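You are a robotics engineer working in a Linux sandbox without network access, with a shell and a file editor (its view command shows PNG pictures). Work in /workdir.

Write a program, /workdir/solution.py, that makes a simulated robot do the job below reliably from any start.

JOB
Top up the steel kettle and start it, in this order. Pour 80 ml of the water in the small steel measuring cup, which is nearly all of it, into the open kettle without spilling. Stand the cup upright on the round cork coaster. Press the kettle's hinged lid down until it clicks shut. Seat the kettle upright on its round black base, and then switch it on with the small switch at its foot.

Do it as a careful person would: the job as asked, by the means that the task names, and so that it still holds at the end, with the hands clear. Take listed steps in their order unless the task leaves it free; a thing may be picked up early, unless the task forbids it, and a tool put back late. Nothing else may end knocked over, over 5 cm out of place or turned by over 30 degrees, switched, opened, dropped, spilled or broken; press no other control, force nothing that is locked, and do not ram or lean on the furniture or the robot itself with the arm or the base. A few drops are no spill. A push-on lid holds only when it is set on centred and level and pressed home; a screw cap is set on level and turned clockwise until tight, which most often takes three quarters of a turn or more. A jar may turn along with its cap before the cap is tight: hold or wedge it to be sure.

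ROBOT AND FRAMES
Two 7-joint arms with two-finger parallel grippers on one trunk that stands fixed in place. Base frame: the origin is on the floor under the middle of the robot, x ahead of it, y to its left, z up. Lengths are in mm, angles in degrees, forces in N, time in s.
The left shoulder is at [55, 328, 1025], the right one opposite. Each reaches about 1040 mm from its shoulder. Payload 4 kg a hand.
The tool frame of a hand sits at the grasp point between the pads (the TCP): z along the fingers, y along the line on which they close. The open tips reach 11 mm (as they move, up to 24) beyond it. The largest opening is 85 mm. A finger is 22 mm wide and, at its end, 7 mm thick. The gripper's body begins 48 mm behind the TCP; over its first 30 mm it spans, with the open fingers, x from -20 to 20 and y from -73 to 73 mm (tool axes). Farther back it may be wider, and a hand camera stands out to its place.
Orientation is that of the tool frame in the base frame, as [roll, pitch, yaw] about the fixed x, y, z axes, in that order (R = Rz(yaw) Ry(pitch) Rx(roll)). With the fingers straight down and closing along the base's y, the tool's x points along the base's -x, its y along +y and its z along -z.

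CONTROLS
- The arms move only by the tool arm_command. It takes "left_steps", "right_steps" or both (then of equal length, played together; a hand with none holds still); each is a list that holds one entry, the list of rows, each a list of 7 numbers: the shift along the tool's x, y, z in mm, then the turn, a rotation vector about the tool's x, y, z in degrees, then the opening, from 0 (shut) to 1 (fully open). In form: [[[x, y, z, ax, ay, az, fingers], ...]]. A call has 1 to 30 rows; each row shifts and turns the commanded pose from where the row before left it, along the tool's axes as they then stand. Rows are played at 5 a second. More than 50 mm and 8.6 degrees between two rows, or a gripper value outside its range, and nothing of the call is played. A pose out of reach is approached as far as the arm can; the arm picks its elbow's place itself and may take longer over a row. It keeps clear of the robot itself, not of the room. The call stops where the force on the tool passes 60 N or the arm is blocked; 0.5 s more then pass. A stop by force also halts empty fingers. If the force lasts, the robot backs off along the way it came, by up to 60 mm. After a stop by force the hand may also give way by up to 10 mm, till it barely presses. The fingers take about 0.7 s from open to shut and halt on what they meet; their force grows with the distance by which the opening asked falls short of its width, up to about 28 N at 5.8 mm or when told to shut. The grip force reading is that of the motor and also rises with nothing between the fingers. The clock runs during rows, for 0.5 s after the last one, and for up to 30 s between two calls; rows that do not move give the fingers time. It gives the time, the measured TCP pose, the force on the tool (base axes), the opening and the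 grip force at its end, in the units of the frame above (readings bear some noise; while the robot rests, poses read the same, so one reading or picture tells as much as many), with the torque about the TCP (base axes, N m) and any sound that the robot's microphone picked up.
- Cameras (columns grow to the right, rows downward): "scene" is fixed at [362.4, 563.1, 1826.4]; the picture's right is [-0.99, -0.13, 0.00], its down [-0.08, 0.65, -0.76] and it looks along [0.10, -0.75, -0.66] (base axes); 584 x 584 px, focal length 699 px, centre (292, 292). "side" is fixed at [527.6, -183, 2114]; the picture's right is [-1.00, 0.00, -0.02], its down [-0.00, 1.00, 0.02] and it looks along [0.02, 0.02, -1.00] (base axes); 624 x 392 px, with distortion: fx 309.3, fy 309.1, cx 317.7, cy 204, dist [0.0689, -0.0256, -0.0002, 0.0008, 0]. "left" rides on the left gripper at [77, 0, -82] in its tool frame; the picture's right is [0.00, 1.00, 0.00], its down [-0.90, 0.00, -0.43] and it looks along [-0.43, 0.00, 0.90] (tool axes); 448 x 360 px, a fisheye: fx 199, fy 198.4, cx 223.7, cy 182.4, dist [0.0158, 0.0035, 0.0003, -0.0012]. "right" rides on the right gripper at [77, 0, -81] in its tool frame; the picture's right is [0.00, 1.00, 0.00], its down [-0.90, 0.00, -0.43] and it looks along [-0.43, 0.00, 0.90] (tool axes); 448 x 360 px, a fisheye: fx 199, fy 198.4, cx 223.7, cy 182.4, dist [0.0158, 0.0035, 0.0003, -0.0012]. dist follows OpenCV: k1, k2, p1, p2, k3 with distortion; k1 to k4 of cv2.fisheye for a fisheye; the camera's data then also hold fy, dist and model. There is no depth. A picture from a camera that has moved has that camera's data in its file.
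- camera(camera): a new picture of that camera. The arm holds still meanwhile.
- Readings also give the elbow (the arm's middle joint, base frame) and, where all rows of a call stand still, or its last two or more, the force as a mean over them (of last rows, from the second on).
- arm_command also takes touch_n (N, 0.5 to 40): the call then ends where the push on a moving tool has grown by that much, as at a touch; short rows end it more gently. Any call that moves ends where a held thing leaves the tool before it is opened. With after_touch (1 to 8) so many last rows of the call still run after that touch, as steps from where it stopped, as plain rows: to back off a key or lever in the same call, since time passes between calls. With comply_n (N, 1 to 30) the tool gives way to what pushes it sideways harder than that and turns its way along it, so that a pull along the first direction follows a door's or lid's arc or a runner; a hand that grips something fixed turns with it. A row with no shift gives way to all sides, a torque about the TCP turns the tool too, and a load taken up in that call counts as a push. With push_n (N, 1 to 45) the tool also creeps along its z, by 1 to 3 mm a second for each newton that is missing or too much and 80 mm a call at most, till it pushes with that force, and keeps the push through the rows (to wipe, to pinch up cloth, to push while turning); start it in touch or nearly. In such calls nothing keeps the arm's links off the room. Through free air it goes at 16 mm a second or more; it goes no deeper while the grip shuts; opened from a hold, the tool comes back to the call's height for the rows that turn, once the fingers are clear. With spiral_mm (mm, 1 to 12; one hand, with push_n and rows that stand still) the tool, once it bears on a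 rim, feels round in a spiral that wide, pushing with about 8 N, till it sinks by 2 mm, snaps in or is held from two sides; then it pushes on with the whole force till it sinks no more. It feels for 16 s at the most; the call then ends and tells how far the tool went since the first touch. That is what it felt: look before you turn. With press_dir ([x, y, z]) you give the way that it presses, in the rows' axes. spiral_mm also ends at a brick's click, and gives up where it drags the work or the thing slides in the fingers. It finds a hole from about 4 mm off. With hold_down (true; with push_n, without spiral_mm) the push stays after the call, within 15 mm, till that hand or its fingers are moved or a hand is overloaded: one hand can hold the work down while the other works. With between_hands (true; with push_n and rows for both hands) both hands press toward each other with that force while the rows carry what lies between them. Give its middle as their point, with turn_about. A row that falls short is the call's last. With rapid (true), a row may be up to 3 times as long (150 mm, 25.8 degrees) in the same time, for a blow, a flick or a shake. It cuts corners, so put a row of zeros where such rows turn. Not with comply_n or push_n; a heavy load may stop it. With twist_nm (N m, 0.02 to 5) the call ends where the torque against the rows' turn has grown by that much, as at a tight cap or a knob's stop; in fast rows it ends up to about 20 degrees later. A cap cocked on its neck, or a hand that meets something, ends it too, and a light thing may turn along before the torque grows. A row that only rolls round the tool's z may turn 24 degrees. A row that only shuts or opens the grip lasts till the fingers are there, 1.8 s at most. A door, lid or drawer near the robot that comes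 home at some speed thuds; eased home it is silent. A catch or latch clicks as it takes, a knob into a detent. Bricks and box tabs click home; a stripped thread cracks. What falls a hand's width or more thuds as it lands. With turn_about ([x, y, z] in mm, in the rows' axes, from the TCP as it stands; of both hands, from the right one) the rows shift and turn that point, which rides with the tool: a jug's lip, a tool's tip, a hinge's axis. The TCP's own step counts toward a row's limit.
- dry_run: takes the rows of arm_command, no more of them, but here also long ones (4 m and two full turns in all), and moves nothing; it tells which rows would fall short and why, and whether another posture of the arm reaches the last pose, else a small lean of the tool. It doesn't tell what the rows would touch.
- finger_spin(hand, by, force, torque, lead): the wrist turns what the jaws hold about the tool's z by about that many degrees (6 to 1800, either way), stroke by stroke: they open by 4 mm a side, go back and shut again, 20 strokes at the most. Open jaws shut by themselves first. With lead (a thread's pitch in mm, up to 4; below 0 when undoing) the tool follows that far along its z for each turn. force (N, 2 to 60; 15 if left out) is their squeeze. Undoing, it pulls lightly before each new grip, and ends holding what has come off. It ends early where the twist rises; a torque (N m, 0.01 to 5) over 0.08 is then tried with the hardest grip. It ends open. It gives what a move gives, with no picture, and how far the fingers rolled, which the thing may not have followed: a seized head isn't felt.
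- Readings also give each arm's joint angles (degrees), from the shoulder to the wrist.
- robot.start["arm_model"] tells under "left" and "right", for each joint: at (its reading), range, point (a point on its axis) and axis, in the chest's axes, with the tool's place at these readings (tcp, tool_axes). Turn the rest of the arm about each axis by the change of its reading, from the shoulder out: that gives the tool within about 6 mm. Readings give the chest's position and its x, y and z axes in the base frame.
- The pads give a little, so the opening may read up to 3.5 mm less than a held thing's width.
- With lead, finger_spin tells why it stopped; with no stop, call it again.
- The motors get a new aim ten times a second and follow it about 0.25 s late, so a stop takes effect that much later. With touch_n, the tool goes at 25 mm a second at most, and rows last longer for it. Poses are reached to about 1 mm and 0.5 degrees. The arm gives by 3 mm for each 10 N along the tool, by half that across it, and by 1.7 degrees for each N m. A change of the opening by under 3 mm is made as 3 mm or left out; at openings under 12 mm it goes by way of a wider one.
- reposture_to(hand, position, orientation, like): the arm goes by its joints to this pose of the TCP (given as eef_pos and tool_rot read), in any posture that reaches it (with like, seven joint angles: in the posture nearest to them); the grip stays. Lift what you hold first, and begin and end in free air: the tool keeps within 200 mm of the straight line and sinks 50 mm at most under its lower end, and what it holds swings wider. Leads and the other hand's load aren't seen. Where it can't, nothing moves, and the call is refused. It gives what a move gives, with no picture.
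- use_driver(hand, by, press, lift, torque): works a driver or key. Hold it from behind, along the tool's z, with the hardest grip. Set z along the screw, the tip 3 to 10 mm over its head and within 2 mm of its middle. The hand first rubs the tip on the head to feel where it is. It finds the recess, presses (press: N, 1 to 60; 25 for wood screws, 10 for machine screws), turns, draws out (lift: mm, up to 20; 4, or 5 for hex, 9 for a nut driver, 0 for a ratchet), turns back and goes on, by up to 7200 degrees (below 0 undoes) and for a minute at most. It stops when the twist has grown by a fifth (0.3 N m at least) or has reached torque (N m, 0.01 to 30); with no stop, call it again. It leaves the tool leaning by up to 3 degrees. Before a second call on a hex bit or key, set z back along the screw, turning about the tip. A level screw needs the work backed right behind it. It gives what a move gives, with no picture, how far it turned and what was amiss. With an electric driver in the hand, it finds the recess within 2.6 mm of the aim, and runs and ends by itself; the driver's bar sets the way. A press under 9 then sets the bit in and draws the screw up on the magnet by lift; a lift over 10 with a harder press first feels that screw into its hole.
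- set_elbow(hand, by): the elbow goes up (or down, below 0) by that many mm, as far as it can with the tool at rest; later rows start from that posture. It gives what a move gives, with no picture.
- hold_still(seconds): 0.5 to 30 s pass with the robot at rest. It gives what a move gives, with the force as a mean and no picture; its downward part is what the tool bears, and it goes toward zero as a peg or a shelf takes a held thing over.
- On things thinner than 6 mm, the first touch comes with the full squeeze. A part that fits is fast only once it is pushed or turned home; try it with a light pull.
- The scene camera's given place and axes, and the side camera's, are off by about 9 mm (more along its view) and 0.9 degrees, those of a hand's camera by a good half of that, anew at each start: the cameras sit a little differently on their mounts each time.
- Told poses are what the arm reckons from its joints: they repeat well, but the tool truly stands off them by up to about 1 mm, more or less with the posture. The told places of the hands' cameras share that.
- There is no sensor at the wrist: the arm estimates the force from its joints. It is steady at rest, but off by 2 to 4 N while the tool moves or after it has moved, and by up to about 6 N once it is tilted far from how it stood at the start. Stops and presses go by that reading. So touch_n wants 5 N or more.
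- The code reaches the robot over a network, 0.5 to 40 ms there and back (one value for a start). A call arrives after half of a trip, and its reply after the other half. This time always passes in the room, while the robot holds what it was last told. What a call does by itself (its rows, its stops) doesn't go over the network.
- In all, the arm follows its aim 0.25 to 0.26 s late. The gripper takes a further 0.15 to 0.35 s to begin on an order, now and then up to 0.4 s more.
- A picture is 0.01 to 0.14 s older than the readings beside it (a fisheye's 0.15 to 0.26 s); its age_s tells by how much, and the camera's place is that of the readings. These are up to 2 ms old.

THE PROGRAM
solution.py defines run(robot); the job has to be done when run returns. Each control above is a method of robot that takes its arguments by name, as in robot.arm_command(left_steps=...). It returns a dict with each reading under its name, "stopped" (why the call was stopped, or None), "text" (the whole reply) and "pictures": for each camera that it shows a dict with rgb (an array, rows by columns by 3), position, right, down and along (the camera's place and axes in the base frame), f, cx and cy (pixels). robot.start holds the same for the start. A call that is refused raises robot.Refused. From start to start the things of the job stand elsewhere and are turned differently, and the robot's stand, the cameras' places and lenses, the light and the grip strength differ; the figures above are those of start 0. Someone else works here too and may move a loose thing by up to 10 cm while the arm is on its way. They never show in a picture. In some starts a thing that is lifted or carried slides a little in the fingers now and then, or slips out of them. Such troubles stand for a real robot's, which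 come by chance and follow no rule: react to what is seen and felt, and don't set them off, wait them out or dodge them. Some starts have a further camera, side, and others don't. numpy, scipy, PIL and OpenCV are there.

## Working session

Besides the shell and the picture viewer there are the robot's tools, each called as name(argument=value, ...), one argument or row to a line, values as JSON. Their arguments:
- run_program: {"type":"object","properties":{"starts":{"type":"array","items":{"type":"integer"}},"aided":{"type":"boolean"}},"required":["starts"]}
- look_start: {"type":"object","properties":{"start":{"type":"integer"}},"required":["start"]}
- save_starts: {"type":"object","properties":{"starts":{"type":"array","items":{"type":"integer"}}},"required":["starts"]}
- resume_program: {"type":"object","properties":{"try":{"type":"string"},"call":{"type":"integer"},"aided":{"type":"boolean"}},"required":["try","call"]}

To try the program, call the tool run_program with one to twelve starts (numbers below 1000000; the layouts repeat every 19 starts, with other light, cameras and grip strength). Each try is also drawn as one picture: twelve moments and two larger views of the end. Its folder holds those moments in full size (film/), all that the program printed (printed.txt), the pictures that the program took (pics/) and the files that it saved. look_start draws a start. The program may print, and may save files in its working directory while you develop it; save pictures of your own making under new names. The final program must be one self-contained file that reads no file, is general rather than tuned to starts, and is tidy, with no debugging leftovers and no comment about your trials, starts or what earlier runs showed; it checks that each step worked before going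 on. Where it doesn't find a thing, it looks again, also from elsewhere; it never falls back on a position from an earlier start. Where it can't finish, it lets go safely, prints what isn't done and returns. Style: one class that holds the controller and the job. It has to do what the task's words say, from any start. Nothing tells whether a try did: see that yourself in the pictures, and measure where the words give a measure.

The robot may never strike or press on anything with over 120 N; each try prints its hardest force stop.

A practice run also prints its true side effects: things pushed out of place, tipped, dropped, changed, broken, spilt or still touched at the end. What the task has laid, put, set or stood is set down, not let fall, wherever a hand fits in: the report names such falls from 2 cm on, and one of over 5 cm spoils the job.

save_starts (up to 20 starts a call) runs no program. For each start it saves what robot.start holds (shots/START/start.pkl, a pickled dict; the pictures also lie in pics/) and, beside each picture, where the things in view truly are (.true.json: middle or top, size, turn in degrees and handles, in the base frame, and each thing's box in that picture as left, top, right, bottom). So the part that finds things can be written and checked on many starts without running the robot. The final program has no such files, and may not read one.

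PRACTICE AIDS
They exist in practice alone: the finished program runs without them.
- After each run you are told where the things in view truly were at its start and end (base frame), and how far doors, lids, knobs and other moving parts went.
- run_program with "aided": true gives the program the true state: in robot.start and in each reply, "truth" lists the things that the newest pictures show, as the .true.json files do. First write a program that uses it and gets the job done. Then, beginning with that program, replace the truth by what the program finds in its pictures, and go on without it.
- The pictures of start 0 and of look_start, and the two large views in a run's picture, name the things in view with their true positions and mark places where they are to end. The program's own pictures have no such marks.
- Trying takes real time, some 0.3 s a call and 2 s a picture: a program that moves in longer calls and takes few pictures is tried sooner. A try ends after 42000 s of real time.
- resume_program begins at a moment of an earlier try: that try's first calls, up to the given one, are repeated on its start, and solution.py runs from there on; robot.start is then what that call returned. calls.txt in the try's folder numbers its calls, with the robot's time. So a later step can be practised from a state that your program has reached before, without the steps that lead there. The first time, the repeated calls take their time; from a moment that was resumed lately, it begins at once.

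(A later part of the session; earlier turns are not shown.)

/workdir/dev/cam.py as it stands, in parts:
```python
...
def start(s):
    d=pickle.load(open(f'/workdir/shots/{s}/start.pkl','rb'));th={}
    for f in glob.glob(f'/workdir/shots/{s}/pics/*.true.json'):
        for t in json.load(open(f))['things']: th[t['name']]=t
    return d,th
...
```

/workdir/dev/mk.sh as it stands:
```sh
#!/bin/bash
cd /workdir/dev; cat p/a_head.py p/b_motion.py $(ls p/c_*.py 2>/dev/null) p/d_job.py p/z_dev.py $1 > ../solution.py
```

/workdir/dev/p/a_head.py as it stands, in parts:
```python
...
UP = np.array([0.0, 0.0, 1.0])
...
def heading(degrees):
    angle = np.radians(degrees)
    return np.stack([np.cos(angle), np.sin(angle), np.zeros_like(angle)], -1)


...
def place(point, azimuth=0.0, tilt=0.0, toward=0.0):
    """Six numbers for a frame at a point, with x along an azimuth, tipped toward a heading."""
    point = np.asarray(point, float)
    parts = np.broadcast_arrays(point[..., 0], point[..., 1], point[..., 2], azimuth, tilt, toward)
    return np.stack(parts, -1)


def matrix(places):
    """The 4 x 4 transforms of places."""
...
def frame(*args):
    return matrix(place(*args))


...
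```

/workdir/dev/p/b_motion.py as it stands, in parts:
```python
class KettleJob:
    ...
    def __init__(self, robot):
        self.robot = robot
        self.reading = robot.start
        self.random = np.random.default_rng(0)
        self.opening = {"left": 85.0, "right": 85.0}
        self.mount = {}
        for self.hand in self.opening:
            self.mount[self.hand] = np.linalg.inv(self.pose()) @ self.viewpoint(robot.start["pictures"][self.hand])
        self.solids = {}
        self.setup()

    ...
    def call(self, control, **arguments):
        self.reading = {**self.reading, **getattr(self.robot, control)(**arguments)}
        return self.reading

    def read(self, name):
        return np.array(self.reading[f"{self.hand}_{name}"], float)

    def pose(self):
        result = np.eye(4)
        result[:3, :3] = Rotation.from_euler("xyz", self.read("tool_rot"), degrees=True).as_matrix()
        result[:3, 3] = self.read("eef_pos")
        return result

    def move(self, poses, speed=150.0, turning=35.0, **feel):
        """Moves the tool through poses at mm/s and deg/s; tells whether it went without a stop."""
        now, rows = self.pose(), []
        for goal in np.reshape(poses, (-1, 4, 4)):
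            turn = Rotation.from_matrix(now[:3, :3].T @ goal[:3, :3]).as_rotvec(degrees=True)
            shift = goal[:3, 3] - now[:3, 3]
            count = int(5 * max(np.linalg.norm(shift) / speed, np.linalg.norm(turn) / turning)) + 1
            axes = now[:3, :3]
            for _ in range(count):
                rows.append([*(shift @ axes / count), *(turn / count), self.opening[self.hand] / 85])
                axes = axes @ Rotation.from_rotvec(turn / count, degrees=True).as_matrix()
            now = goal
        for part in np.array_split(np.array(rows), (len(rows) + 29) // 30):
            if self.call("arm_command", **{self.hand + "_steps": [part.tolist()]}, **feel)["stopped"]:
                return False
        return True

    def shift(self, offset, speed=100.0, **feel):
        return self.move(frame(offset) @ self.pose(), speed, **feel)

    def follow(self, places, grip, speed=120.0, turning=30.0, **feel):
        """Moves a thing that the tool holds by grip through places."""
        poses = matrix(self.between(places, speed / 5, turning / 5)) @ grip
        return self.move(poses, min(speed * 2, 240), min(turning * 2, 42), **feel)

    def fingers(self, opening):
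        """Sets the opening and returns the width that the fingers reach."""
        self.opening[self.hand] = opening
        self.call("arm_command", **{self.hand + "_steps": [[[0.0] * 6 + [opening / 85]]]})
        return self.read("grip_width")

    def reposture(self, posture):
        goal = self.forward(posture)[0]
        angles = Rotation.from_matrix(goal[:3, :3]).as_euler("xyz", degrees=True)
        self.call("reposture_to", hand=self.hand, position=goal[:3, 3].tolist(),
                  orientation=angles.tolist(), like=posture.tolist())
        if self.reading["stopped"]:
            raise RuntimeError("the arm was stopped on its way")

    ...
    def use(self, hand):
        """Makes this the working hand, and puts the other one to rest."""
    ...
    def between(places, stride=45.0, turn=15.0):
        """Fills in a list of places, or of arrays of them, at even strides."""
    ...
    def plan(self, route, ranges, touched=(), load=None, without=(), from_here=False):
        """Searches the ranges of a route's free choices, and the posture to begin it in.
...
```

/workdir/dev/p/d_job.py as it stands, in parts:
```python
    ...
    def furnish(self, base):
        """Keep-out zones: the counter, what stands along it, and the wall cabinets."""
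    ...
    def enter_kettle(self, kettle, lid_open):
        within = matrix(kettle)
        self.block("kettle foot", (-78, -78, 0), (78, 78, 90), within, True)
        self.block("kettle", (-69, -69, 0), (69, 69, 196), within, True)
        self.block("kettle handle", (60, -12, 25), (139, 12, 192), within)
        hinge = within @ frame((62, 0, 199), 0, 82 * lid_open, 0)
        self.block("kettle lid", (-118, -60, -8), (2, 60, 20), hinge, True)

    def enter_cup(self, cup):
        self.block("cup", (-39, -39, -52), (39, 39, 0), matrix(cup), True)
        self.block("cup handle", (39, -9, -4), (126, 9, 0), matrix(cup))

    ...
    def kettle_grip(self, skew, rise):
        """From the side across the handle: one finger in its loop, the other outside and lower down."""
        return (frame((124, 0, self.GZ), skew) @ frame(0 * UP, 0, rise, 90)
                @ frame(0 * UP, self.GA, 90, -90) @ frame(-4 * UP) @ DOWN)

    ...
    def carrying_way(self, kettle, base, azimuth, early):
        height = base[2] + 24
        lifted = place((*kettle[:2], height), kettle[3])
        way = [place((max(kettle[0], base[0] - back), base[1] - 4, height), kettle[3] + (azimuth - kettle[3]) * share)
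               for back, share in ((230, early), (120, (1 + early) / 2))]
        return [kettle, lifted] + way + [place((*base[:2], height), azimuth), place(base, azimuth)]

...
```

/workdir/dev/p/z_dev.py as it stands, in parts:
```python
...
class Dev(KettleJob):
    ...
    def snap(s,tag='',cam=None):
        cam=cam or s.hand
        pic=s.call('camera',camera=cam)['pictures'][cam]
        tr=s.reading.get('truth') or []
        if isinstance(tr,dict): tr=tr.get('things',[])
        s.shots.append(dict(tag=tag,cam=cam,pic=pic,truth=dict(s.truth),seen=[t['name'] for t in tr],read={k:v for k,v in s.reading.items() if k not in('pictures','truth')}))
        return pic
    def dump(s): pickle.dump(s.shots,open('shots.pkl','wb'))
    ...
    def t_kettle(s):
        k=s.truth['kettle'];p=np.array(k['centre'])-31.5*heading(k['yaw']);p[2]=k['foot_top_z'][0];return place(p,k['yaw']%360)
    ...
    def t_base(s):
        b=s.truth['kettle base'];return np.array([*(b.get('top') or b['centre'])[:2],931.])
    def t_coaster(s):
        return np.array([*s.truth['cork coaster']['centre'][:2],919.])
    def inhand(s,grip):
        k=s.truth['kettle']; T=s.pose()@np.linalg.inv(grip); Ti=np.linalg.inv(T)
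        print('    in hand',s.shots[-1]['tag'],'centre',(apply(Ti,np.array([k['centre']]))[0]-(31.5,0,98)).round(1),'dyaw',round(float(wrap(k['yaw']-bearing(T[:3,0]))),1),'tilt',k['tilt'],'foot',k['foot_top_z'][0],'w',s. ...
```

View /workdir/runs/015_start12/film.png

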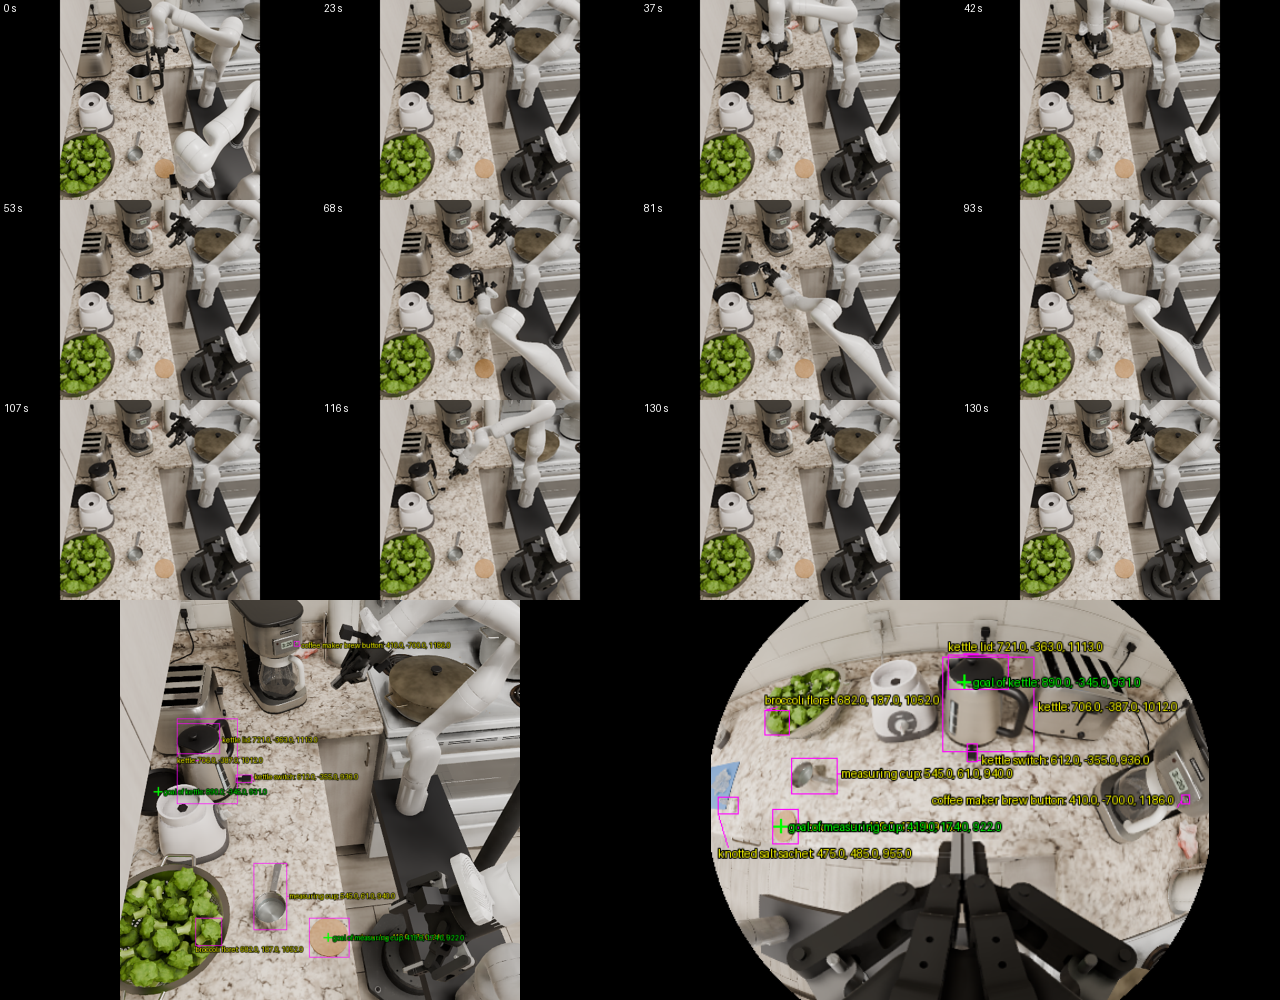

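```bash
cd /workdir && python - <<'EOF'
import pickle,numpy as np
for run in ('015_start12','015_start14'):
    sh=pickle.load(open(f'runs/{run}/shots.pkl','rb'))
    for s in sh:
        if s['tag'].startswith('kettle') and s['cam']=='left' or s['tag'] in('over base',):
            r=s['read']; print(s['tag'],r['time_s'],r['left_eef_pos'],r['left_tool_rot'],r['left_wrist_force'],r['left_ft_torque'],r['left_joint angles'])
EOF
ls runs/015_start12; sed -n 30,46p runs/015_start12/calls.txt
```

```text
kettle hover 64.6 [375.3, -249.0, 1026.5] [-92.5, -40.1, 178.0] [-2.2, -1.2, -0.3] [-0.09, 0.28, 0.79] [23.2, 48.1, -23.2, 109.4, 61.7, -60.7, 37.4]
kettle open 68.4 [370.8, -322.4, 1025.4] [-93.2, -39.6, 179.0] [-1.8, -1.3, -0.1] [-0.16, 0.42, 0.6] [31.5, 50.8, -23.3, 100.3, 56.2, -54.4, 36.5]
kettle grip 71.9 [370.4, -323.5, 1033.3] [-92.8, -41.9, 178.5] [-1.5, -0.9, -1.8] [-0.08, 0.45, 0.82] [30.9, 50.4, -24.2, 99.9, 56.9, -53.9, 33.6]
kettle lifted 76.4 [370.5, -323.4, 1075.8] [-93.2, -39.9, 179.0] [-2.2, -0.9, -14.6] [-0.07, 1.79, 0.67] [30.5, 45.3, -25.1, 99.4, 58.1, -50.3, 30.1]
kettle front 80.9 [560.9, -424.6, 1042.0] [-95.4, -42.9, -153.4] [-2.8, -0.8, -1.9] [-0.41, 0.79, 0.66] [43.1, 58.6, -16.3, 69.3, 26.8, -32.0, 39.1]
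over base 87.5 [662.5, -469.7, 1035.3] [-97.3, -37.5, -141.0] [-7.5, 0.9, -3.9] [-0.31, 0.59, 1.29] [51.0, 70.4, -2.9, 38.3, 14.2, -13.1, 41.5]
kettle hover 95.7 [356.1, -210.8, 1025.6] [-92.2, -40.0, -180.0] [0.8, 1.2, 3.1] [0.34, 0.15, 0.34] [34.9, 42.9, -3.2, 119.3, 56.3, -76.3, 36.5]
kettle open 99.4 [352.8, -285.8, 1026.2] [-91.6, -40.0, 179.6] [1.4, 1.4, 2.3] [0.35, -0.02, 0.14] [41.1, 45.9, -6.3, 110.0, 49.9, -69.1, 34.8]
kettle grip 103.3 [353.7, -285.9, 1034.2] [-92.1, -40.0, 179.7] [1.6, 0.1, 1.4] [0.09, 0.04, 0.16] [40.8, 44.7, -6.4, 109.6, 50.9, -67.8, 33.3]
kettle lifted 108.3 [353.0, -286.4, 1074.7] [-91.7, -40.0, 179.6] [0.9, 2.1, -13.2] [0.11, 1.5, 0.32] [40.3, 39.8, -7.4, 109.2, 51.8, -64.3, 29.1]
kettle front 113.0 [556.7, -418.1, 1038.7] [-92.3, -40.9, -159.5] [0.2, 0.0, -6.5] [-0.52, 1.28, 0.19] [47.3, 58.5, -3.3, 70.3, 34.4, -41.1, 25.5]
over base 118.1 [668.8, -460.8, 1035.9] [-96.3, -38.5, -140.1] [-4.3, 2.6, 1.4] [-0.46, 0.77, 0.94] [54.2, 69.7, 8.9, 40.6, 13.3, -16.1, 30.5]
calls.txt
film
film.png
pics
printed.txt
shots.pkl
solution.py
30 62.9 s reposture_to
31 64.6 s arm_command
32 64.6 s camera
33 68.4 s arm_command
34 68.4 s camera
35 69.5 s arm_command
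36 70.3 s arm_command
37 71.9 s arm_command
38 72.0 s camera
39 75.7 s arm_command
40 76.4 s arm_command
41 76.5 s camera
42 80.9 s arm_command
43 80.9 s camera
44 85.0 s arm_command
45 87.5 s arm_command
46 87.6 s camera
```

```bash
cd /workdir && python - <<'EOF'
s=open('dev/p/b_motion.py').read()
old=s[s.index('    def move(self'):s.index('    def shift(self')]
new='''    def move(self, poses, speed=150.0, turning=35.0, **feel):
        """Moves the tool through poses at mm/s and deg/s; tells whether it went without a stop.

        Under a load the arm sags away from its aim, and the aim keeps that lead along the way."""
        lead = np.linalg.inv(self.pose()) @ self.aim[self.hand]
        return self.steer(np.reshape(poses, (-1, 4, 4)) @ lead, speed, turning, **feel)

    def steer(self, aims, speed, turning, **feel):
        """Takes the arm's aim through a list of poses."""
        lead = np.linalg.inv(self.pose()) @ self.aim[self.hand]
        now, rows = self.aim[self.hand], []
        for goal in aims:
            turn = Rotation.from_matrix(now[:3, :3].T @ goal[:3, :3]).as_rotvec(degrees=True)
            shift = goal[:3, 3] - now[:3, 3]
            count = int(5 * max(np.linalg.norm(shift) / speed, np.linalg.norm(turn) / turning)) + 1
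            axes = now[:3, :3]
            for _ in range(count):
                rows.append([*(shift @ axes / count), *(turn / count), self.opening[self.hand] / 85])
                axes = axes @ Rotation.from_rotvec(turn / count, degrees=True).as_matrix()
            now = goal
        for part in np.array_split(np.array(rows), (len(rows) + 29) // 30):
            stop = self.call("arm_command", **{self.hand + "_steps": [part.tolist()]}, **feel)["stopped"]
            if stop:
                self.aim[self.hand] = self.pose() if "measured one" in stop else self.pose() @ lead
                return False
        self.aim[self.hand] = now
        return True

'''
s=s.replace(old,new)
s=s.replace('''        self.mount = {}
        for self.hand in self.opening:
''','''        self.mount, self.aim = {}, {}
        for self.hand in self.opening:
            self.aim[self.hand] = self.pose()
''')
s=s.replace('''        self.call("arm_command", **{self.hand + "_steps": [[[0.0] * 6 + [opening / 85]]]})
''','''        self.steer([self.aim[self.hand]], 1, 1)
''')
s=s.replace('''        if self.reading["stopped"]:
            raise RuntimeError("the arm was stopped on its way")''','''        self.aim[self.hand] = self.pose()
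        if self.reading["stopped"]:
            raise RuntimeError("the arm was stopped on its way")''')
open('dev/p/b_motion.py','w').write(s)
EOF
cat > dev/e11.py <<'EOF'
def run(robot):
    d=Dev(robot); d.hand='left'
    try:
        d.snap('kettle open'); K=d.t_kettle(); grip=np.linalg.inv(matrix(K))@d.pose()
        def lead(tag):
            L=np.linalg.inv(d.pose())@d.aim['left']
            print(tag,'lead',L[:3,3].round(1),Rotation.from_matrix(L[:3,:3]).as_rotvec(degrees=True).round(1),'F',d.read('wrist_force'),'T',d.read('ft_torque'),'ff',d.read('finger_force'))
            d.snap(tag); d.inhand(grip)
        print(d.fingers(72)); lead('72')
        d.shift(8*UP); lead('up8')
        print(d.fingers(64)); lead('64')
        for i in range(4):
            d.shift(10*UP,20); lead('lift')
        goal=frame(40*UP)@matrix(K)@grip
        for i in range(3):
            d.move(goal,20,10); lead('level')
        d.call('hold_still',seconds=3); lead('still')
    finally: d.dump()
EOF
dev/mk.sh e11.py
```

```text
(no output)
```

resume_program(
  try="015_start12",
  call=33,
  aided=true,
)

```text
start 12: the program ran to its end; ended at 86 s after 25 calls; force stops 0; side effects: kettle is still touched; picture: runs/016_start12/film.png
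truly, at the start (base frame, mm): measuring cup middle [545.0, 61.0, 940.0], turned -103.0 degrees; kettle middle [463.0, -322.0, 1012.0], turned 178.0 degrees; cork coaster middle [419.0, 174.0, 916.0], turned 80.0 degrees; kettle lid middle [441.0, -322.0, 1170.0], turned to 81.9 degrees (shut 0.0, open 82.0); kettle base top [791.0, -366.0, 931.0], turned 180.0 degrees; kettle switch middle [441.0, -225.0, 936.0], turned to -0.0 degrees (shut 0.0, open 14.0); knotted salt sachet middle [475.0, 485.0, 955.0], turned 180.0 degrees; broccoli floret middle [682.0, 187.0, 1052.0], turned -104.0 degrees; blender base dial middle [667.0, -182.0, 984.0], turned to 0.0 degrees (shut 0.0, open 140.0); coffee maker brew button middle [410.0, -700.0, 1186.0], slid to -0.0 (shut 0.0, open 3.0); broccoli floret middle [702.0, 208.0, 1008.0], turned -107.0 degrees; broccoli floret middle [683.0, 151.0, 1013.0], turned -31.0 degrees; broccoli floret middle [741.0, 216.0, 1027.0], turned 177.0 degrees; broccoli floret middle [725.0, 164.0, 1038.0], turned 90.0 degrees; broccoli floret middle [712.0, 116.0, 1032.0], turned -129.0 degrees; crumpled freezer bag middle [570.0, 640.0, 931.0], turned 180.0 degrees
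truly, at the end (base frame, mm): measuring cup middle [545.0, 61.0, 940.0], turned -103.0 degrees; kettle middle [463.0, -325.0, 1039.0], turned 177.0 degrees; cork coaster middle [419.0, 174.0, 916.0], turned 80.0 degrees; kettle lid middle [487.0, -328.0, 1141.0], turned to -0.0 degrees (shut 0.0, open 82.0); kettle base top [791.0, -366.0, 931.0], turned 180.0 degrees; kettle switch middle [448.0, -228.0, 963.0], turned to 0.0 degrees (shut 0.0, open 14.0); blender base dial middle [667.0, -182.0, 984.0], turned to 0.0 degrees (shut 0.0, open 140.0); coffee maker brew button middle [410.0, -700.0, 1186.0], slid to -0.0 (shut 0.0, open 3.0); blender base middle [765.0, -165.0, 996.0], turned -80.0 degrees; kettle base middle [791.0, -366.0, 925.0], turned -150.0 degrees; coffee carafe middle [461.0, -763.0, 1042.0], turned 138.0 degrees
truly, parts that move: kettle lid turns from 0 (shut) to 82 (open) degrees: 81.9 at the start, -0 to 81.9 on the way, -0 at the end; kettle switch turns from 0 (shut) to 14 (open) degrees: -0 at the start, -0 to -0 on the way, 0 at the end; blender base dial turns from 0 (shut) to 140 (open) degrees: 0 at the start, 0 to 0 on the way, 0 at the end; coffee maker brew button slides from 0 (shut) to 3 (open) mm: -0 at the start, -0 to -0 on the way, -0 at the end; toaster browning dial turns from 0 (shut) to 250 (open) degrees: 100 at the start, 100 to 100 on the way, 100 at the end; toaster lever slides from 0 (shut) to 74 (open) mm: -0 at the start, -0 to -0 on the way, -0 at the end; breakfast top drawer slides from 0 (shut) to 400 (open) mm: 0 at the start, 0 to 0 on the way, 0 at the end
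72.4
72 lead [-0.1 -0.1  0.1] [0. 0. 0.] F [-2.  -1.7  0. ] T [-0.15  0.43  0.59] ff 0.1
    in hand 72 centre [-0.1  0.1  0. ] dyaw 0.0 tilt 0 foot 914.0 w 72.4 handtilt 0.0
up8 lead [-0.6  0.9  0.4] [0. 0. 0.] F [-2.3 -1.2  0.2] T [-0.11  0.33  0.55] ff 0.0
    in hand up8 centre [ 0.1  0.3 -9.1] dyaw 0.0 tilt 0 foot 914.0 w 72.4 handtilt 0.0
64.8
64 lead [-0.2 -0.5  1. ] [-0.  -0.1  1.9] F [-4.1  1.   0.8] T [0.07 1.52 0.59] ff 22.1
    in hand 64 centre [-1.1  1.  -4.7] dyaw 1.0 tilt 0 foot 913.0 w 64.8 handtilt 1.9
lift lead [ 2.5 -3.   0. ] [-0.1 -0.1  2.4] F [ -2.5  -1.9 -13.3] T [-0.06  1.54  0.66] ff 15.4
    in hand lift centre [ -1.2   1.2 -10.2] dyaw -0.1 tilt 0 foot 914.0 w 64.0 handtilt 2.4
lift lead [ 1.6 -1.7 -0.4] [0.  0.2 0.6] F [ -0.9  -1.7 -13.9] T [0.01 1.88 0.41] ff 18.4
    in hand lift centre [  0.7   3.1 -12.6] dyaw -1.2 tilt 1 foot 924.0 w 67.5 handtilt 0.6
lift lead [-0.1  0.  -0.4] [-0.1  0.1  0.3] F [ -2.7  -1.4 -14.5] T [-0.05  1.74  0.67] ff 16.9
    in hand lift centre [ -0.3   1.9 -12.6] dyaw -0.2 tilt 2 foot 936.0 w 67.2 handtilt 0.3
lift lead [ 0.1  1.2 -0.7] [-0.3  0.1  0.2] F [ -2.2  -0.6 -14.4] T [0.   1.77 0.64] ff 18.2
    in hand lift centre [  0.7   1.5 -12.5] dyaw -0.2 tilt 2 foot 946.0 w 67.2 handtilt 0.3
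level lead [ 0.4  0.8 -0.7] [ 0.1 -0.   0.6] F [ -2.9  -2.  -13.2] T [0.07 1.7  0.93] ff 17.0
    in hand level centre [ -0.3   2.6 -12.9] dyaw -0.7 tilt 2 foot 937.0 w 66.7 handtilt 0.5
level lead [-0.   1.  -0.2] [-0.1  0.1  0.3] F [ -2.7  -1.4 -12.1] T [0.29 1.74 0.78] ff 17.4
    in hand level centre [ -0.1   1.9 -13. ] dyaw -0.3 tilt 2 foot 938.0 w 66.7 handtilt 0.3
level lead [ 0.3  1.4 -0.2] [0.3 0.1 0.2] F [ -2.2  -2.4 -12.7] T [0.22 1.77 0.71] ff 17.1
    in hand level centre [  0.4   3.7 -12.3] dyaw -0.7 tilt 2 foot 937.0 w 66.7 handtilt 0.3
still lead [ 0.4  1.3 -0.3] [0.2 0.2 0.2] F [ -2.3  -2.1 -12.7] T [0.21 1.76 0.72] ff 16.7
    in hand still centre [  0.4   2.8 -13.1] dyaw -0.8 tilt 2 foot 937.0 w 66.7 handtilt 0.3
```

```bash
cd /workdir && cat > dev/e11.py <<'EOF'
def run(robot):
    d=Dev(robot); d.hand='left'
    try:
        d.snap('kettle open'); K=d.t_kettle(); grip=np.linalg.inv(matrix(K))@d.pose()
        def lead(tag):
            L=np.linalg.inv(d.pose())@d.aim['left']
            print(tag,d.read('eef_pos'),'lead',L[:3,3].round(1),Rotation.from_matrix(L[:3,:3]).as_rotvec(degrees=True).round(1),'F',d.read('wrist_force'),'T',d.read('ft_torque'),'ff',d.read('finger_force'),d.read('joint angles').round())
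        print(d.fingers(72)); d.shift(8*UP); print(d.fingers(64))
        grip=frame(12*UP)@grip
        way=d.carrying_way(K,np.array([791,-366,945.]),216,0)
        pl=d.between(way[:5],40,8)
        for p in pl:
            d.steer([matrix(p)@grip],60,20); lead('%s'%p[:4].round())
        d.snap('x'); d.inhand(grip)
    finally: d.dump()
EOF
dev/mk.sh e11.py
```

```text
(no output)
```

resume_program(
  try="015_start12",
  call=33,
  aided=true,
)

```text
start 12: the program ran to its end; ended at 95 s after 20 calls; force stops 0; side effects: kettle base was pushed out of place; kettle is still touched; picture: runs/017_start12/film.png
truly, at the start (base frame, mm): measuring cup middle [545.0, 61.0, 940.0], turned -103.0 degrees; kettle middle [463.0, -322.0, 1012.0], turned 178.0 degrees; cork coaster middle [419.0, 174.0, 916.0], turned 80.0 degrees; kettle lid middle [441.0, -322.0, 1170.0], turned to 81.9 degrees (shut 0.0, open 82.0); kettle base top [791.0, -366.0, 931.0], turned 180.0 degrees; kettle switch middle [441.0, -225.0, 936.0], turned to -0.0 degrees (shut 0.0, open 14.0); knotted salt sachet middle [475.0, 485.0, 955.0], turned 180.0 degrees; broccoli floret middle [682.0, 187.0, 1052.0], turned -104.0 degrees; blender base dial middle [667.0, -182.0, 984.0], turned to 0.0 degrees (shut 0.0, open 140.0); coffee maker brew button middle [410.0, -700.0, 1186.0], slid to -0.0 (shut 0.0, open 3.0); broccoli floret middle [702.0, 208.0, 1008.0], turned -107.0 degrees; broccoli floret middle [683.0, 151.0, 1013.0], turned -31.0 degrees; broccoli floret middle [741.0, 216.0, 1027.0], turned 177.0 degrees; broccoli floret middle [725.0, 164.0, 1038.0], turned 90.0 degrees; broccoli floret middle [712.0, 116.0, 1032.0], turned -129.0 degrees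; crumpled freezer bag middle [570.0, 640.0, 931.0], turned 180.0 degrees
truly, at the end (base frame, mm): measuring cup middle [545.0, 61.0, 940.0], turned -103.0 degrees; kettle middle [711.0, -390.0, 1019.0], turned -124.0 degrees; cork coaster middle [419.0, 174.0, 916.0], turned 80.0 degrees; kettle lid middle [731.0, -382.0, 1121.0], turned to -0.0 degrees (shut 0.0, open 82.0); kettle base top [890.0, -321.0, 931.0], turned 139.0 degrees; kettle switch middle [614.0, -347.0, 953.0], turned to 0.0 degrees (shut 0.0, open 14.0); toaster cancel button middle [691.0, -611.0, 951.0], slid to -0.0 (shut 0.0, open 2.0); toaster lever middle [790.0, -645.0, 1035.0], slid to -0.0 (shut 0.0, open 74.0); toaster browning dial middle [686.0, -671.0, 951.0], turned to 100.0 degrees (shut 0.0, open 250.0); toaster middle [807.0, -645.0, 1006.0], turned -92.0 degrees; blender base dial middle [667.0, -182.0, 984.0], turned to 0.0 degrees (shut 0.0, open 140.0); kettle base middle [890.0, -321.0, 925.0], turned 169.0 degrees; kettle base cord middle [953.0, -416.0, 952.0]; kettle base plug middle [978.0, -400.0, 1075.0], turned -90.0 degrees; blender base middle [765.0, -165.0, 996.0], turned -80.0 degrees; coffee carafe middle [461.0, -763.0, 1042.0], turned 138.0 degrees
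truly, parts that move: kettle lid turns from 0 (shut) to 82 (open) degrees: 81.9 at the start, -0 to 81.9 on the way, -0 at the end; kettle switch turns from 0 (shut) to 14 (open) degrees: -0 at the start, -0 to -0 on the way, 0 at the end; blender base dial turns from 0 (shut) to 140 (open) degrees: 0 at the start, 0 to 0 on the way, 0 at the end; coffee maker brew button slides from 0 (shut) to 3 (open) mm: -0 at the start, -0 to -0 on the way, -0 at the end; toaster browning dial turns from 0 (shut) to 250 (open) degrees: 100 at the start, 100 to 100 on the way, 100 at the end; toaster lever slides from 0 (shut) to 74 (open) mm: -0 at the start, -0 to -0 on the way, -0 at the end; toaster cancel button slides from 0 (shut) to 2 (open) mm: -0 at the start, -0 to -0 on the way, -0 at the end
5.2 -0.1] [0.4 0.1 2.2] F [ -2.9  -1.2 -13.7] T [0.01 1.83 0.85] ff 1.5 [ 30.  46. -26.  93.  63. -47.  22.]
[ 539. -354.  969.  178.] [ 414.4 -354.  1085.1] lead [ 4.3 -5.7 -0.6] [0.4 0.1 2.3] F [ -2.6  -1.3 -14.7] T [-0.25  1.81  0.75] ff 2.2 [ 30.  49. -25.  87.  67. -46.  18.]
[ 561. -370.  969.  178.] [ 435.7 -369.1 1085.2] lead [ 3.5 -6.2 -0.1] [0.4 0.1 2.2] F [ -2.3  -0.5 -13.5] T [-0.07  1.82  0.66] ff 2.6 [ 31.  51. -25.  81.  71. -44.  13.]
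[ 598. -370.  969.  184.] [ 473.5 -384.1 1076.2] lead [  9.9 -12.5  -1.8] [0.5 0.3 2.9] F [ -2.2  -2.3 -12.9] T [-0.13  1.72  0.76] ff 1.9 [ 33.  53. -24.  78.  63. -40.  17.]
  STOP arm_command stopped in row 4 (left hand): the arm was blocked (hand on something outside); the commanded pose is now the measured one
[ 634. -370.  969.  191.] [ 511.2 -399.3 1044.8] lead [-0.  0.  0.] [ 0. -0. -0.] F [-3.4 -1.2 -7.5] T [0.04 0.42 0.74] ff 0.9 [ 35.  57. -23.  74.  55. -36.  22.]
  STOP arm_command stopped in row 6 (left hand): the arm was blocked (hand on something outside); the commanded pose is now the measured one
[ 671. -370.  969.  197.] [ 556.1 -410.3 1042.2] lead [0. 0. 0.] [-0.  0. -0.] F [-2.6 -2.  -5. ] T [-0.15  0.7   0.75] ff 1.1 [ 37.  59. -20.  69.  47. -32.  25.]
  STOP arm_command stopped in row 5 (left hand): the arm was blocked; the commanded pose is now the measured one
[ 701. -369.  969.  202.] [ 586.9 -419.9 1039.8] lead [ 0.  0. -0.] [-0.  0.  0.] F [-2.7 -2.3 -4.3] T [0.04 0.36 0.59] ff 0.0 [ 40.  61. -18.  64.  41. -28.  27.]
  STOP arm_command stopped in row 6 (left hand): the arm was blocked (hand on something outside); the commanded pose is now the measured one
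[ 731. -368.  969.  206.] [ 622.2 -428.9 1042.4] lead [0. 0. 0.] [ 0.  0. -0.] F [-0.3 -1.4 -2.6] T [-0.23  0.57  0.4 ] ff 0.6 [ 42.  63. -16.  57.  35. -25.  29.]
  STOP arm_command stopped in row 6 (left hand): the arm was blocked (hand on something outside); the commanded pose is now the measured one
[ 761. -367.  969.  211.] [ 647.3 -443.3 1044.8] lead [-0. -0.  0.] [-0. -0.  0.] F [-5.5 -0.1 -4.2] T [-0.32  0.33  1.02] ff 3.0 [ 47.  65.  -8.  50.  21. -22.  34.]
  STOP arm_command stopped in row 6 (left hand): the arm was blocked; the commanded pose is now the measured one
[ 791. -366.  969.  216.] [ 663.1 -471.9 1037.6] lead [-0.  0.  0.] [ 0. -0.  0.] F [-4.9 -0.3  0.1] T [-0.3   0.42  0.96] ff 9.3 [ 53.  70.   2.  37.  15. -10.  33.]
    in hand x centre [  4.9 -31.7   3.6] dyaw 19.4 tilt 9 foot 902.0 w 63.2 handtilt 4.9
```

```bash
cd /workdir && head -12 runs/017_start12/printed.txt | cut -c1-220; python - <<'EOF'
import sys; sys.path.insert(0,'dev')
from cam import start
import pickle
d,t=start(12)
print(d.keys()); print(d['text'][:3000])
for n in ('kettle','kettle base'): print(t[n])
EOF
```

```text
72.4
65.1
[ 494. -323.  914.  178.] [ 370.  -322.1 1038. ] lead [-1.1  0.1  0.4] [-0.3 -0.4  1.4] F [-2.  -0.8 -1.5] T [0.15 1.19 0.53] ff 15.4 [ 31.  50. -24. 100.  56. -54.  34.]
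  STOP arm_command stopped in row 1 (left hand): the held thing left the tool; the commanded pose is now the measured one
[ 494. -323.  942.  178.] [ 371.6 -321.8 1038.8] lead [-0.  0.  0.] [-0. -0. -0.] F [-1.4 -0.5 -2.7] T [-0.11  0.65  0.61] ff 1.7 [ 31.  50. -24. 100.  56. -53.  33.]
[ 494. -323.  969.  178.] [ 369.6 -322.7 1086.7] lead [ 2.8 -4.8 -0.5] [0.3 0.2 2.1] F [ -1.1  -1.3 -14. ] T [-0.01  1.9   0.49] ff 1.0 [ 30.  44. -26.  99.  59. -49.  26.]
[ 517. -339.  969.  178.] [ 392.3 -337.9 1085.8] lead [ 3.8 -5.2 -0.1] [0.4 0.1 2.2] F [ -2.9  -1.2 -13.7] T [0.01 1.83 0.85] ff 1.5 [ 30.  46. -26.  93.  63. -47.  22.]
[ 539. -354.  969.  178.] [ 414.4 -354.  1085.1] lead [ 4.3 -5.7 -0.6] [0.4 0.1 2.3] F [ -2.6  -1.3 -14.7] T [-0.25  1.81  0.75] ff 2.2 [ 30.  49. -25.  87.  67. -46.  18.]
[ 561. -370.  969.  178.] [ 435.7 -369.1 1085.2] lead [ 3.5 -6.2 -0.1] [0.4 0.1 2.2] F [ -2.3  -0.5 -13.5] T [-0.07  1.82  0.66] ff 2.6 [ 31.  51. -25.  81.  71. -44.  13.]
[ 598. -370.  969.  184.] [ 473.5 -384.1 1076.2] lead [  9.9 -12.5  -1.8] [0.5 0.3 2.9] F [ -2.2  -2.3 -12.9] T [-0.13  1.72  0.76] ff 1.9 [ 33.  53. -24.  78.  63. -40.  17.]
  STOP arm_command stopped in row 4 (left hand): the arm was blocked (hand on something outside); the commanded pose is now the measured one
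[ 634. -370.  969.  191.] [ 511.2 -399.3 1044.8] lead [-0.  0.  0.] [ 0. -0. -0.] F [-3.4 -1.2 -7.5] T [0.04 0.42 0.74] ff 0.9 [ 35.  57. -23.  74.  55. -36.  22.]
dict_keys(['stopped', 'text', 'time_s', 'left_eef_pos', 'left_tool_rot', 'left_wrist_force', 'left_ft_torque', 'left_grip_width', 'left_finger_force', 'left_joint angles', 'left_elbow', 'right_eef_pos', 'right_tool_rot', 'right_wrist_force', 'right_ft_torque', 'right_grip_width', 'right_finger_force', 'right_joint angles', 'right_elbow', 'chest position', 'chest axes', 'pictures', 'arm_model'])
time_s: 0.0
left_eef_pos: [373.8, 334.7, 1129.2]
left_tool_rot: [179.9, 0.0, 179.9]
left_wrist_force: [0.0, 0.0, 0.0]
left_ft_torque: [0.0, 0.0, 0.0]
left_grip_width: 85.3
left_finger_force: 0.0
left_joint angles: [-109.7, -22.0, -76.4, 89.8, -21.4, 95.2, -147.6]
left_elbow: [105.0, 173.0, 1413.0]
right_eef_pos: [373.4, -335.3, 1129.2]
right_tool_rot: [180.0, 0.0, -180.0]
right_wrist_force: [0.0, 0.0, 0.0]
right_ft_torque: [0.0, 0.0, 0.0]
right_grip_width: 85.3
right_finger_force: 0.1
right_joint angles: [-109.2, -21.1, -77.1, 89.9, -20.6, 94.7, -148.8]
right_elbow: [102.0, -178.1, 1414.8]
chest position: [0.2, -0.0, 1024.7]
chest axes: [[1.0, 0.0, 0.0], [0.0, 1.0, 0.0], [0.0, 0.0, 1.0]]
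{'name': 'kettle', 'centre': [463.0, -322.0, 1012.0], 'size': [219.0, 156.0, 196.0], 'yaw': 178.0, 'tilt': 0, 'foot_top_z': [914.0, 1110.0], 'handles': [[369.0, -319.0, 1027.0]], 'box': [-7, 174, 25, 247]}
{'name': 'kettle base', 'top': [791.0, -366.0, 931.0], 'size': [20.0, 20.0], 'yaw': 180.0}
```

```bash
cd /workdir && cat > dev/offk.py <<'EOF'
import sys,time; sys.path.insert(0,'dev')
from cam import start
src=''.join(open('dev/p/'+f).read() for f in ('a_head.py','b_motion.py','d_job.py','z_dev.py')); exec(src)
class R: pass
hand='right'
for st in map(int,sys.argv[1:]):
  for skew,rise in ((0,0),(15,0),(0,20),(15,15),(15,25),(25,25)):
    d,t=start(st); r=R(); r.start=d; j=Dev(r); j.truth=t
    base=j.t_base(); j.furnish(base); kettle=j.t_kettle(); j.enter_kettle(kettle,0); j.hand=hand; j.use(hand); j.opening[hand]=85
    j.enter_cup(place(j.t_coaster()+52*UP,100))
    print(st,'K',kettle[[0,1,3]].round(),skew,rise,end='')
    self=j
    def route(H, azimuth, early):
        K=place(kettle[:3],H)
        back = np.concatenate([60 * heading(H + skew - 90)+60*np.tan(np.radians(rise))*UP, np.zeros(np.shape(H) + (3,))], -1)
        height = base[2] + 24
        lifted = place((*kettle[:2], height), H)
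        way = [place((max(kettle[0], base[0] - b), base[1] - 4, height), H + (azimuth - H) * share)
               for b, share in ((230, early), (120, (1 + early) / 2))]
        return ([K + back * 1.2 + place(110 * UP), K + back, K, lifted] + way + [place((*base[:2], height), azimuth), place(base, azimuth)],
                self.kettle_grip(skew, rise), ((azimuth - 222) / 20) ** 2)
    try:
        choices, posture = self.plan(route, [(140,270), (208, 232), (0, 1)], ("counter",), self.KETTLE_POINTS, ("kettle",))
    except RuntimeError as e: pass
EOF
python dev/offk.py 5 14 2 8 11
```

```text
5 K [ 470. -350.  180.] 0 0  plan cost 5.09 [209. 214.   0.] q0 [ 38.  24. -34. 134.  56. 116. 143.] spare 1.0 4 {'left appliances': 13, 'right appliances': 25, 'mast': 21}
5 K [ 470. -350.  180.] 15 0  plan cost 4.80 [186. 209.   0.] q0 [  60.   27.   -6.  121. -129. -114.  -27.] spare 3.0 6 {'left appliances': 14, 'right appliances': 32, 'mast': 19}
5 K [ 470. -350.  180.] 0 20  plan cost 2.78 [210. 216.   1.] q0 [  12.    3.  -51.  123. -124. -104.   -6.] spare 3.0 4 {'left appliances': 14, 'right appliances': 34, 'mast': 23}
5 K [ 470. -350.  180.] 15 15  plan cost 2.47 [270. 214.   0.] q0 [-132.    6.  -58.  129.  104.  -76. -100.] spare 4.0 4 {'left appliances': 14, 'right appliances': 28}
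5 K [ 470. -350.  180.] 15 25  plan cost 1.23 [270. 219.   0.] q0 [ -43.   -6.   27.  123.  113.  -74. -117.] spare 8.0 4 {'left appliances': 15, 'right appliances': 21}
5 K [ 470. -350.  180.] 25 25  plan cost 1.28 [264. 218.   0.] q0 [ -43.   -3.   31.  121.  115.  -80. -114.] spare 9.0 4 {'left appliances': 15, 'right appliances': 18}
14 K [ 479. -282.  242.] 0 0  plan cost 2.68 [204. 219.   0.] q0 [ 62.  28.  -6. 118.  54. 114. 155.] spare 3.0 6 {'left appliances': 15, 'right appliances': 13, 'mast': 17}
14 K [ 479. -282.  242.] 15 0  plan cost 4.06 [191. 214.   0.] q0 [ 65.  29.  -7. 116.  52. 116. 155.] spare 1.0 6 {'left appliances': 14, 'right appliances': 18, 'mast': 5}
14 K [ 479. -282.  242.] 0 20  plan cost 2.77 [206. 217.   0.] q0 [  54.   12.  -12.  111. -129. -110.   -8.] spare 7.0 6 {'left appliances': 14, 'right appliances': 31, 'mast': 20}
14 K [ 479. -282.  242.] 15 15  plan cost 3.62 [193. 216.   0.] q0 [ 51.  18. -24. 112.  52. 116. 163.] spare 1.0 6 {'left appliances': 14, 'right appliances': 23, 'mast': 12}
14 K [ 479. -282.  242.] 15 25  plan cost 2.00 [270. 220.   0.] q0 [ -45.  -14.   14.  129.  111.  -65. -123.] spare 0.0 4 {'left appliances': 15, 'right appliances': 19}
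14 K [ 479. -282.  242.] 25 25  plan cost 1.16 [270. 217.   0.] q0 [ -74.   -4.   -8.  122.  112.  -80. -114.] spare 9.0 4 {'left appliances': 14, 'right appliances': 22}
2 K [ 542. -255.  184.] 0 0  plan cost 1.94 [221. 215.   1.] q0 [ 52.  24. -15. 128.  71. 106. 155.] spare 4.0 4 {'left appliances': 14, 'right appliances': 23, 'mast': 30}
2 K [ 542. -255.  184.] 15 0  plan cost 2.61 [197. 215.   0.] q0 [ 59.  30.  -9. 113.  63. 113. 159.] spare 4.0 6 {'left appliances': 14, 'right appliances': 16, 'mast': 26}
2 K [ 542. -255.  184.] 0 20  plan cost 1.46 [228. 218.   1.] q0 [  16.    1.  -43.  124. -112.  -88.    4.] spare 7.0 4 {'left appliances': 15, 'right appliances': 27, 'mast': 30}
2 K [ 542. -255.  184.] 15 15  plan cost 2.54 [202. 216.   0.] q0 [ 43.  17. -28. 113.  62. 109. 170.] spare 5.0 7 {'left appliances': 14, 'right appliances': 23, 'mast': 31}
2 K [ 542. -255.  184.] 15 25  plan cost 1.32 [200. 217.   0.] q0 [  53.   11.  -11.  105. -124. -103.    3.] spare 14.0 4 {'left appliances': 14, 'right appliances': 27, 'mast': 29}
2 K [ 542. -255.  184.] 25 25  plan cost 0.97 [270. 217.   0.] q0 [ 15.  -9.  59. 122. -68.  57.  58.] spare 10.0 4 {'left appliances': 14, 'right appliances': 23}
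8 K [ 520. -400.  180.] 0 0  plan cost 1.65 [200. 217.   0.] q0 [ 48.  24.  -0. 126.  65. 104. 156.] spare 10.0 4 {'left appliances': 14, 'right appliances': 18}
8 K [ 520. -400.  180.] 15 0  plan cost 1.32 [270. 215.   0.] q0 [-93.  25. -27. 129.  89. -77. -77.] spare 10.0 4 {'left appliances': 14, 'right appliances': 17}
8 K [ 520. -400.  180.] 0 20  plan cost 1.50 [270. 217.   0.] q0 [-122.   -8.  -51.  129.   92.  -67. -111.] spare 4.0 4 {'left appliances': 14, 'right appliances': 27}
8 K [ 520. -400.  180.] 15 15  plan cost 1.05 [270. 217.   0.] q0 [ -59.    9.   13.  122.   98.  -79. -101.] spare 14.0 4 {'left appliances': 15, 'right appliances': 19}
8 K [ 520. -400.  180.] 15 25  plan cost 0.83 [270. 218.   0.] q0 [ 43. -31.  82. 115. -39.  40.  37.] spare 18.0 4 {'left appliances': 15, 'right appliances': 24, 'corner': 34}
8 K [ 520. -400.  180.] 25 25  plan cost 0.85 [262. 218.   0.] q0 [ 41. -33.  81. 115. -36.  42.  36.] spare 17.0 4 {'left appliances': 15, 'right appliances': 18}
11 K [ 534. -385.  172.] 0 0  plan cost 1.60 [205. 218.   0.] q0 [ 49.  23.  -0. 129.  69. 101. 156.] spare 8.0 4 {'left appliances': 15, 'right appliances': 16}
11 K [ 534. -385.  172.] 15 0  plan cost 1.52 [189. 213.   0.] q0 [ 50.  25.  -5. 124.  64. 107. 156.] spare 10.0 6 {'left appliances': 14, 'right appliances': 21}
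11 K [ 534. -385.  172.] 0 20  plan cost 1.42 [210. 217.   0.] q0 [  11.    3.  -36.  122. -115.  -93.    1.] spare 8.0 4 {'left appliances': 14, 'right appliances': 30}
11 K [ 534. -385.  172.] 15 15  plan cost 1.55 [268. 217.   0.] q0 [-102.   10.  -40.  124.   97.  -65. -101.] spare 12.0 4 {'left appliances': 14, 'right appliances': 20, 'corner': 34}
11 K [ 534. -385.  172.] 15 25  plan cost 1.02 [186. 217.   0.] q0 [  42.    9.   -8.  109. -125. -101.    3.] spare 16.0 6 {'left appliances': 14, 'right appliances': 26}
11 K [ 534. -385.  172.] 25 25  plan cost 0.99 [179. 217.   0.] q0 [  47.    9.   -6.  109. -125. -102.    3.] spare 15.0 6 {'left appliances': 14, 'right appliances': 23}
```

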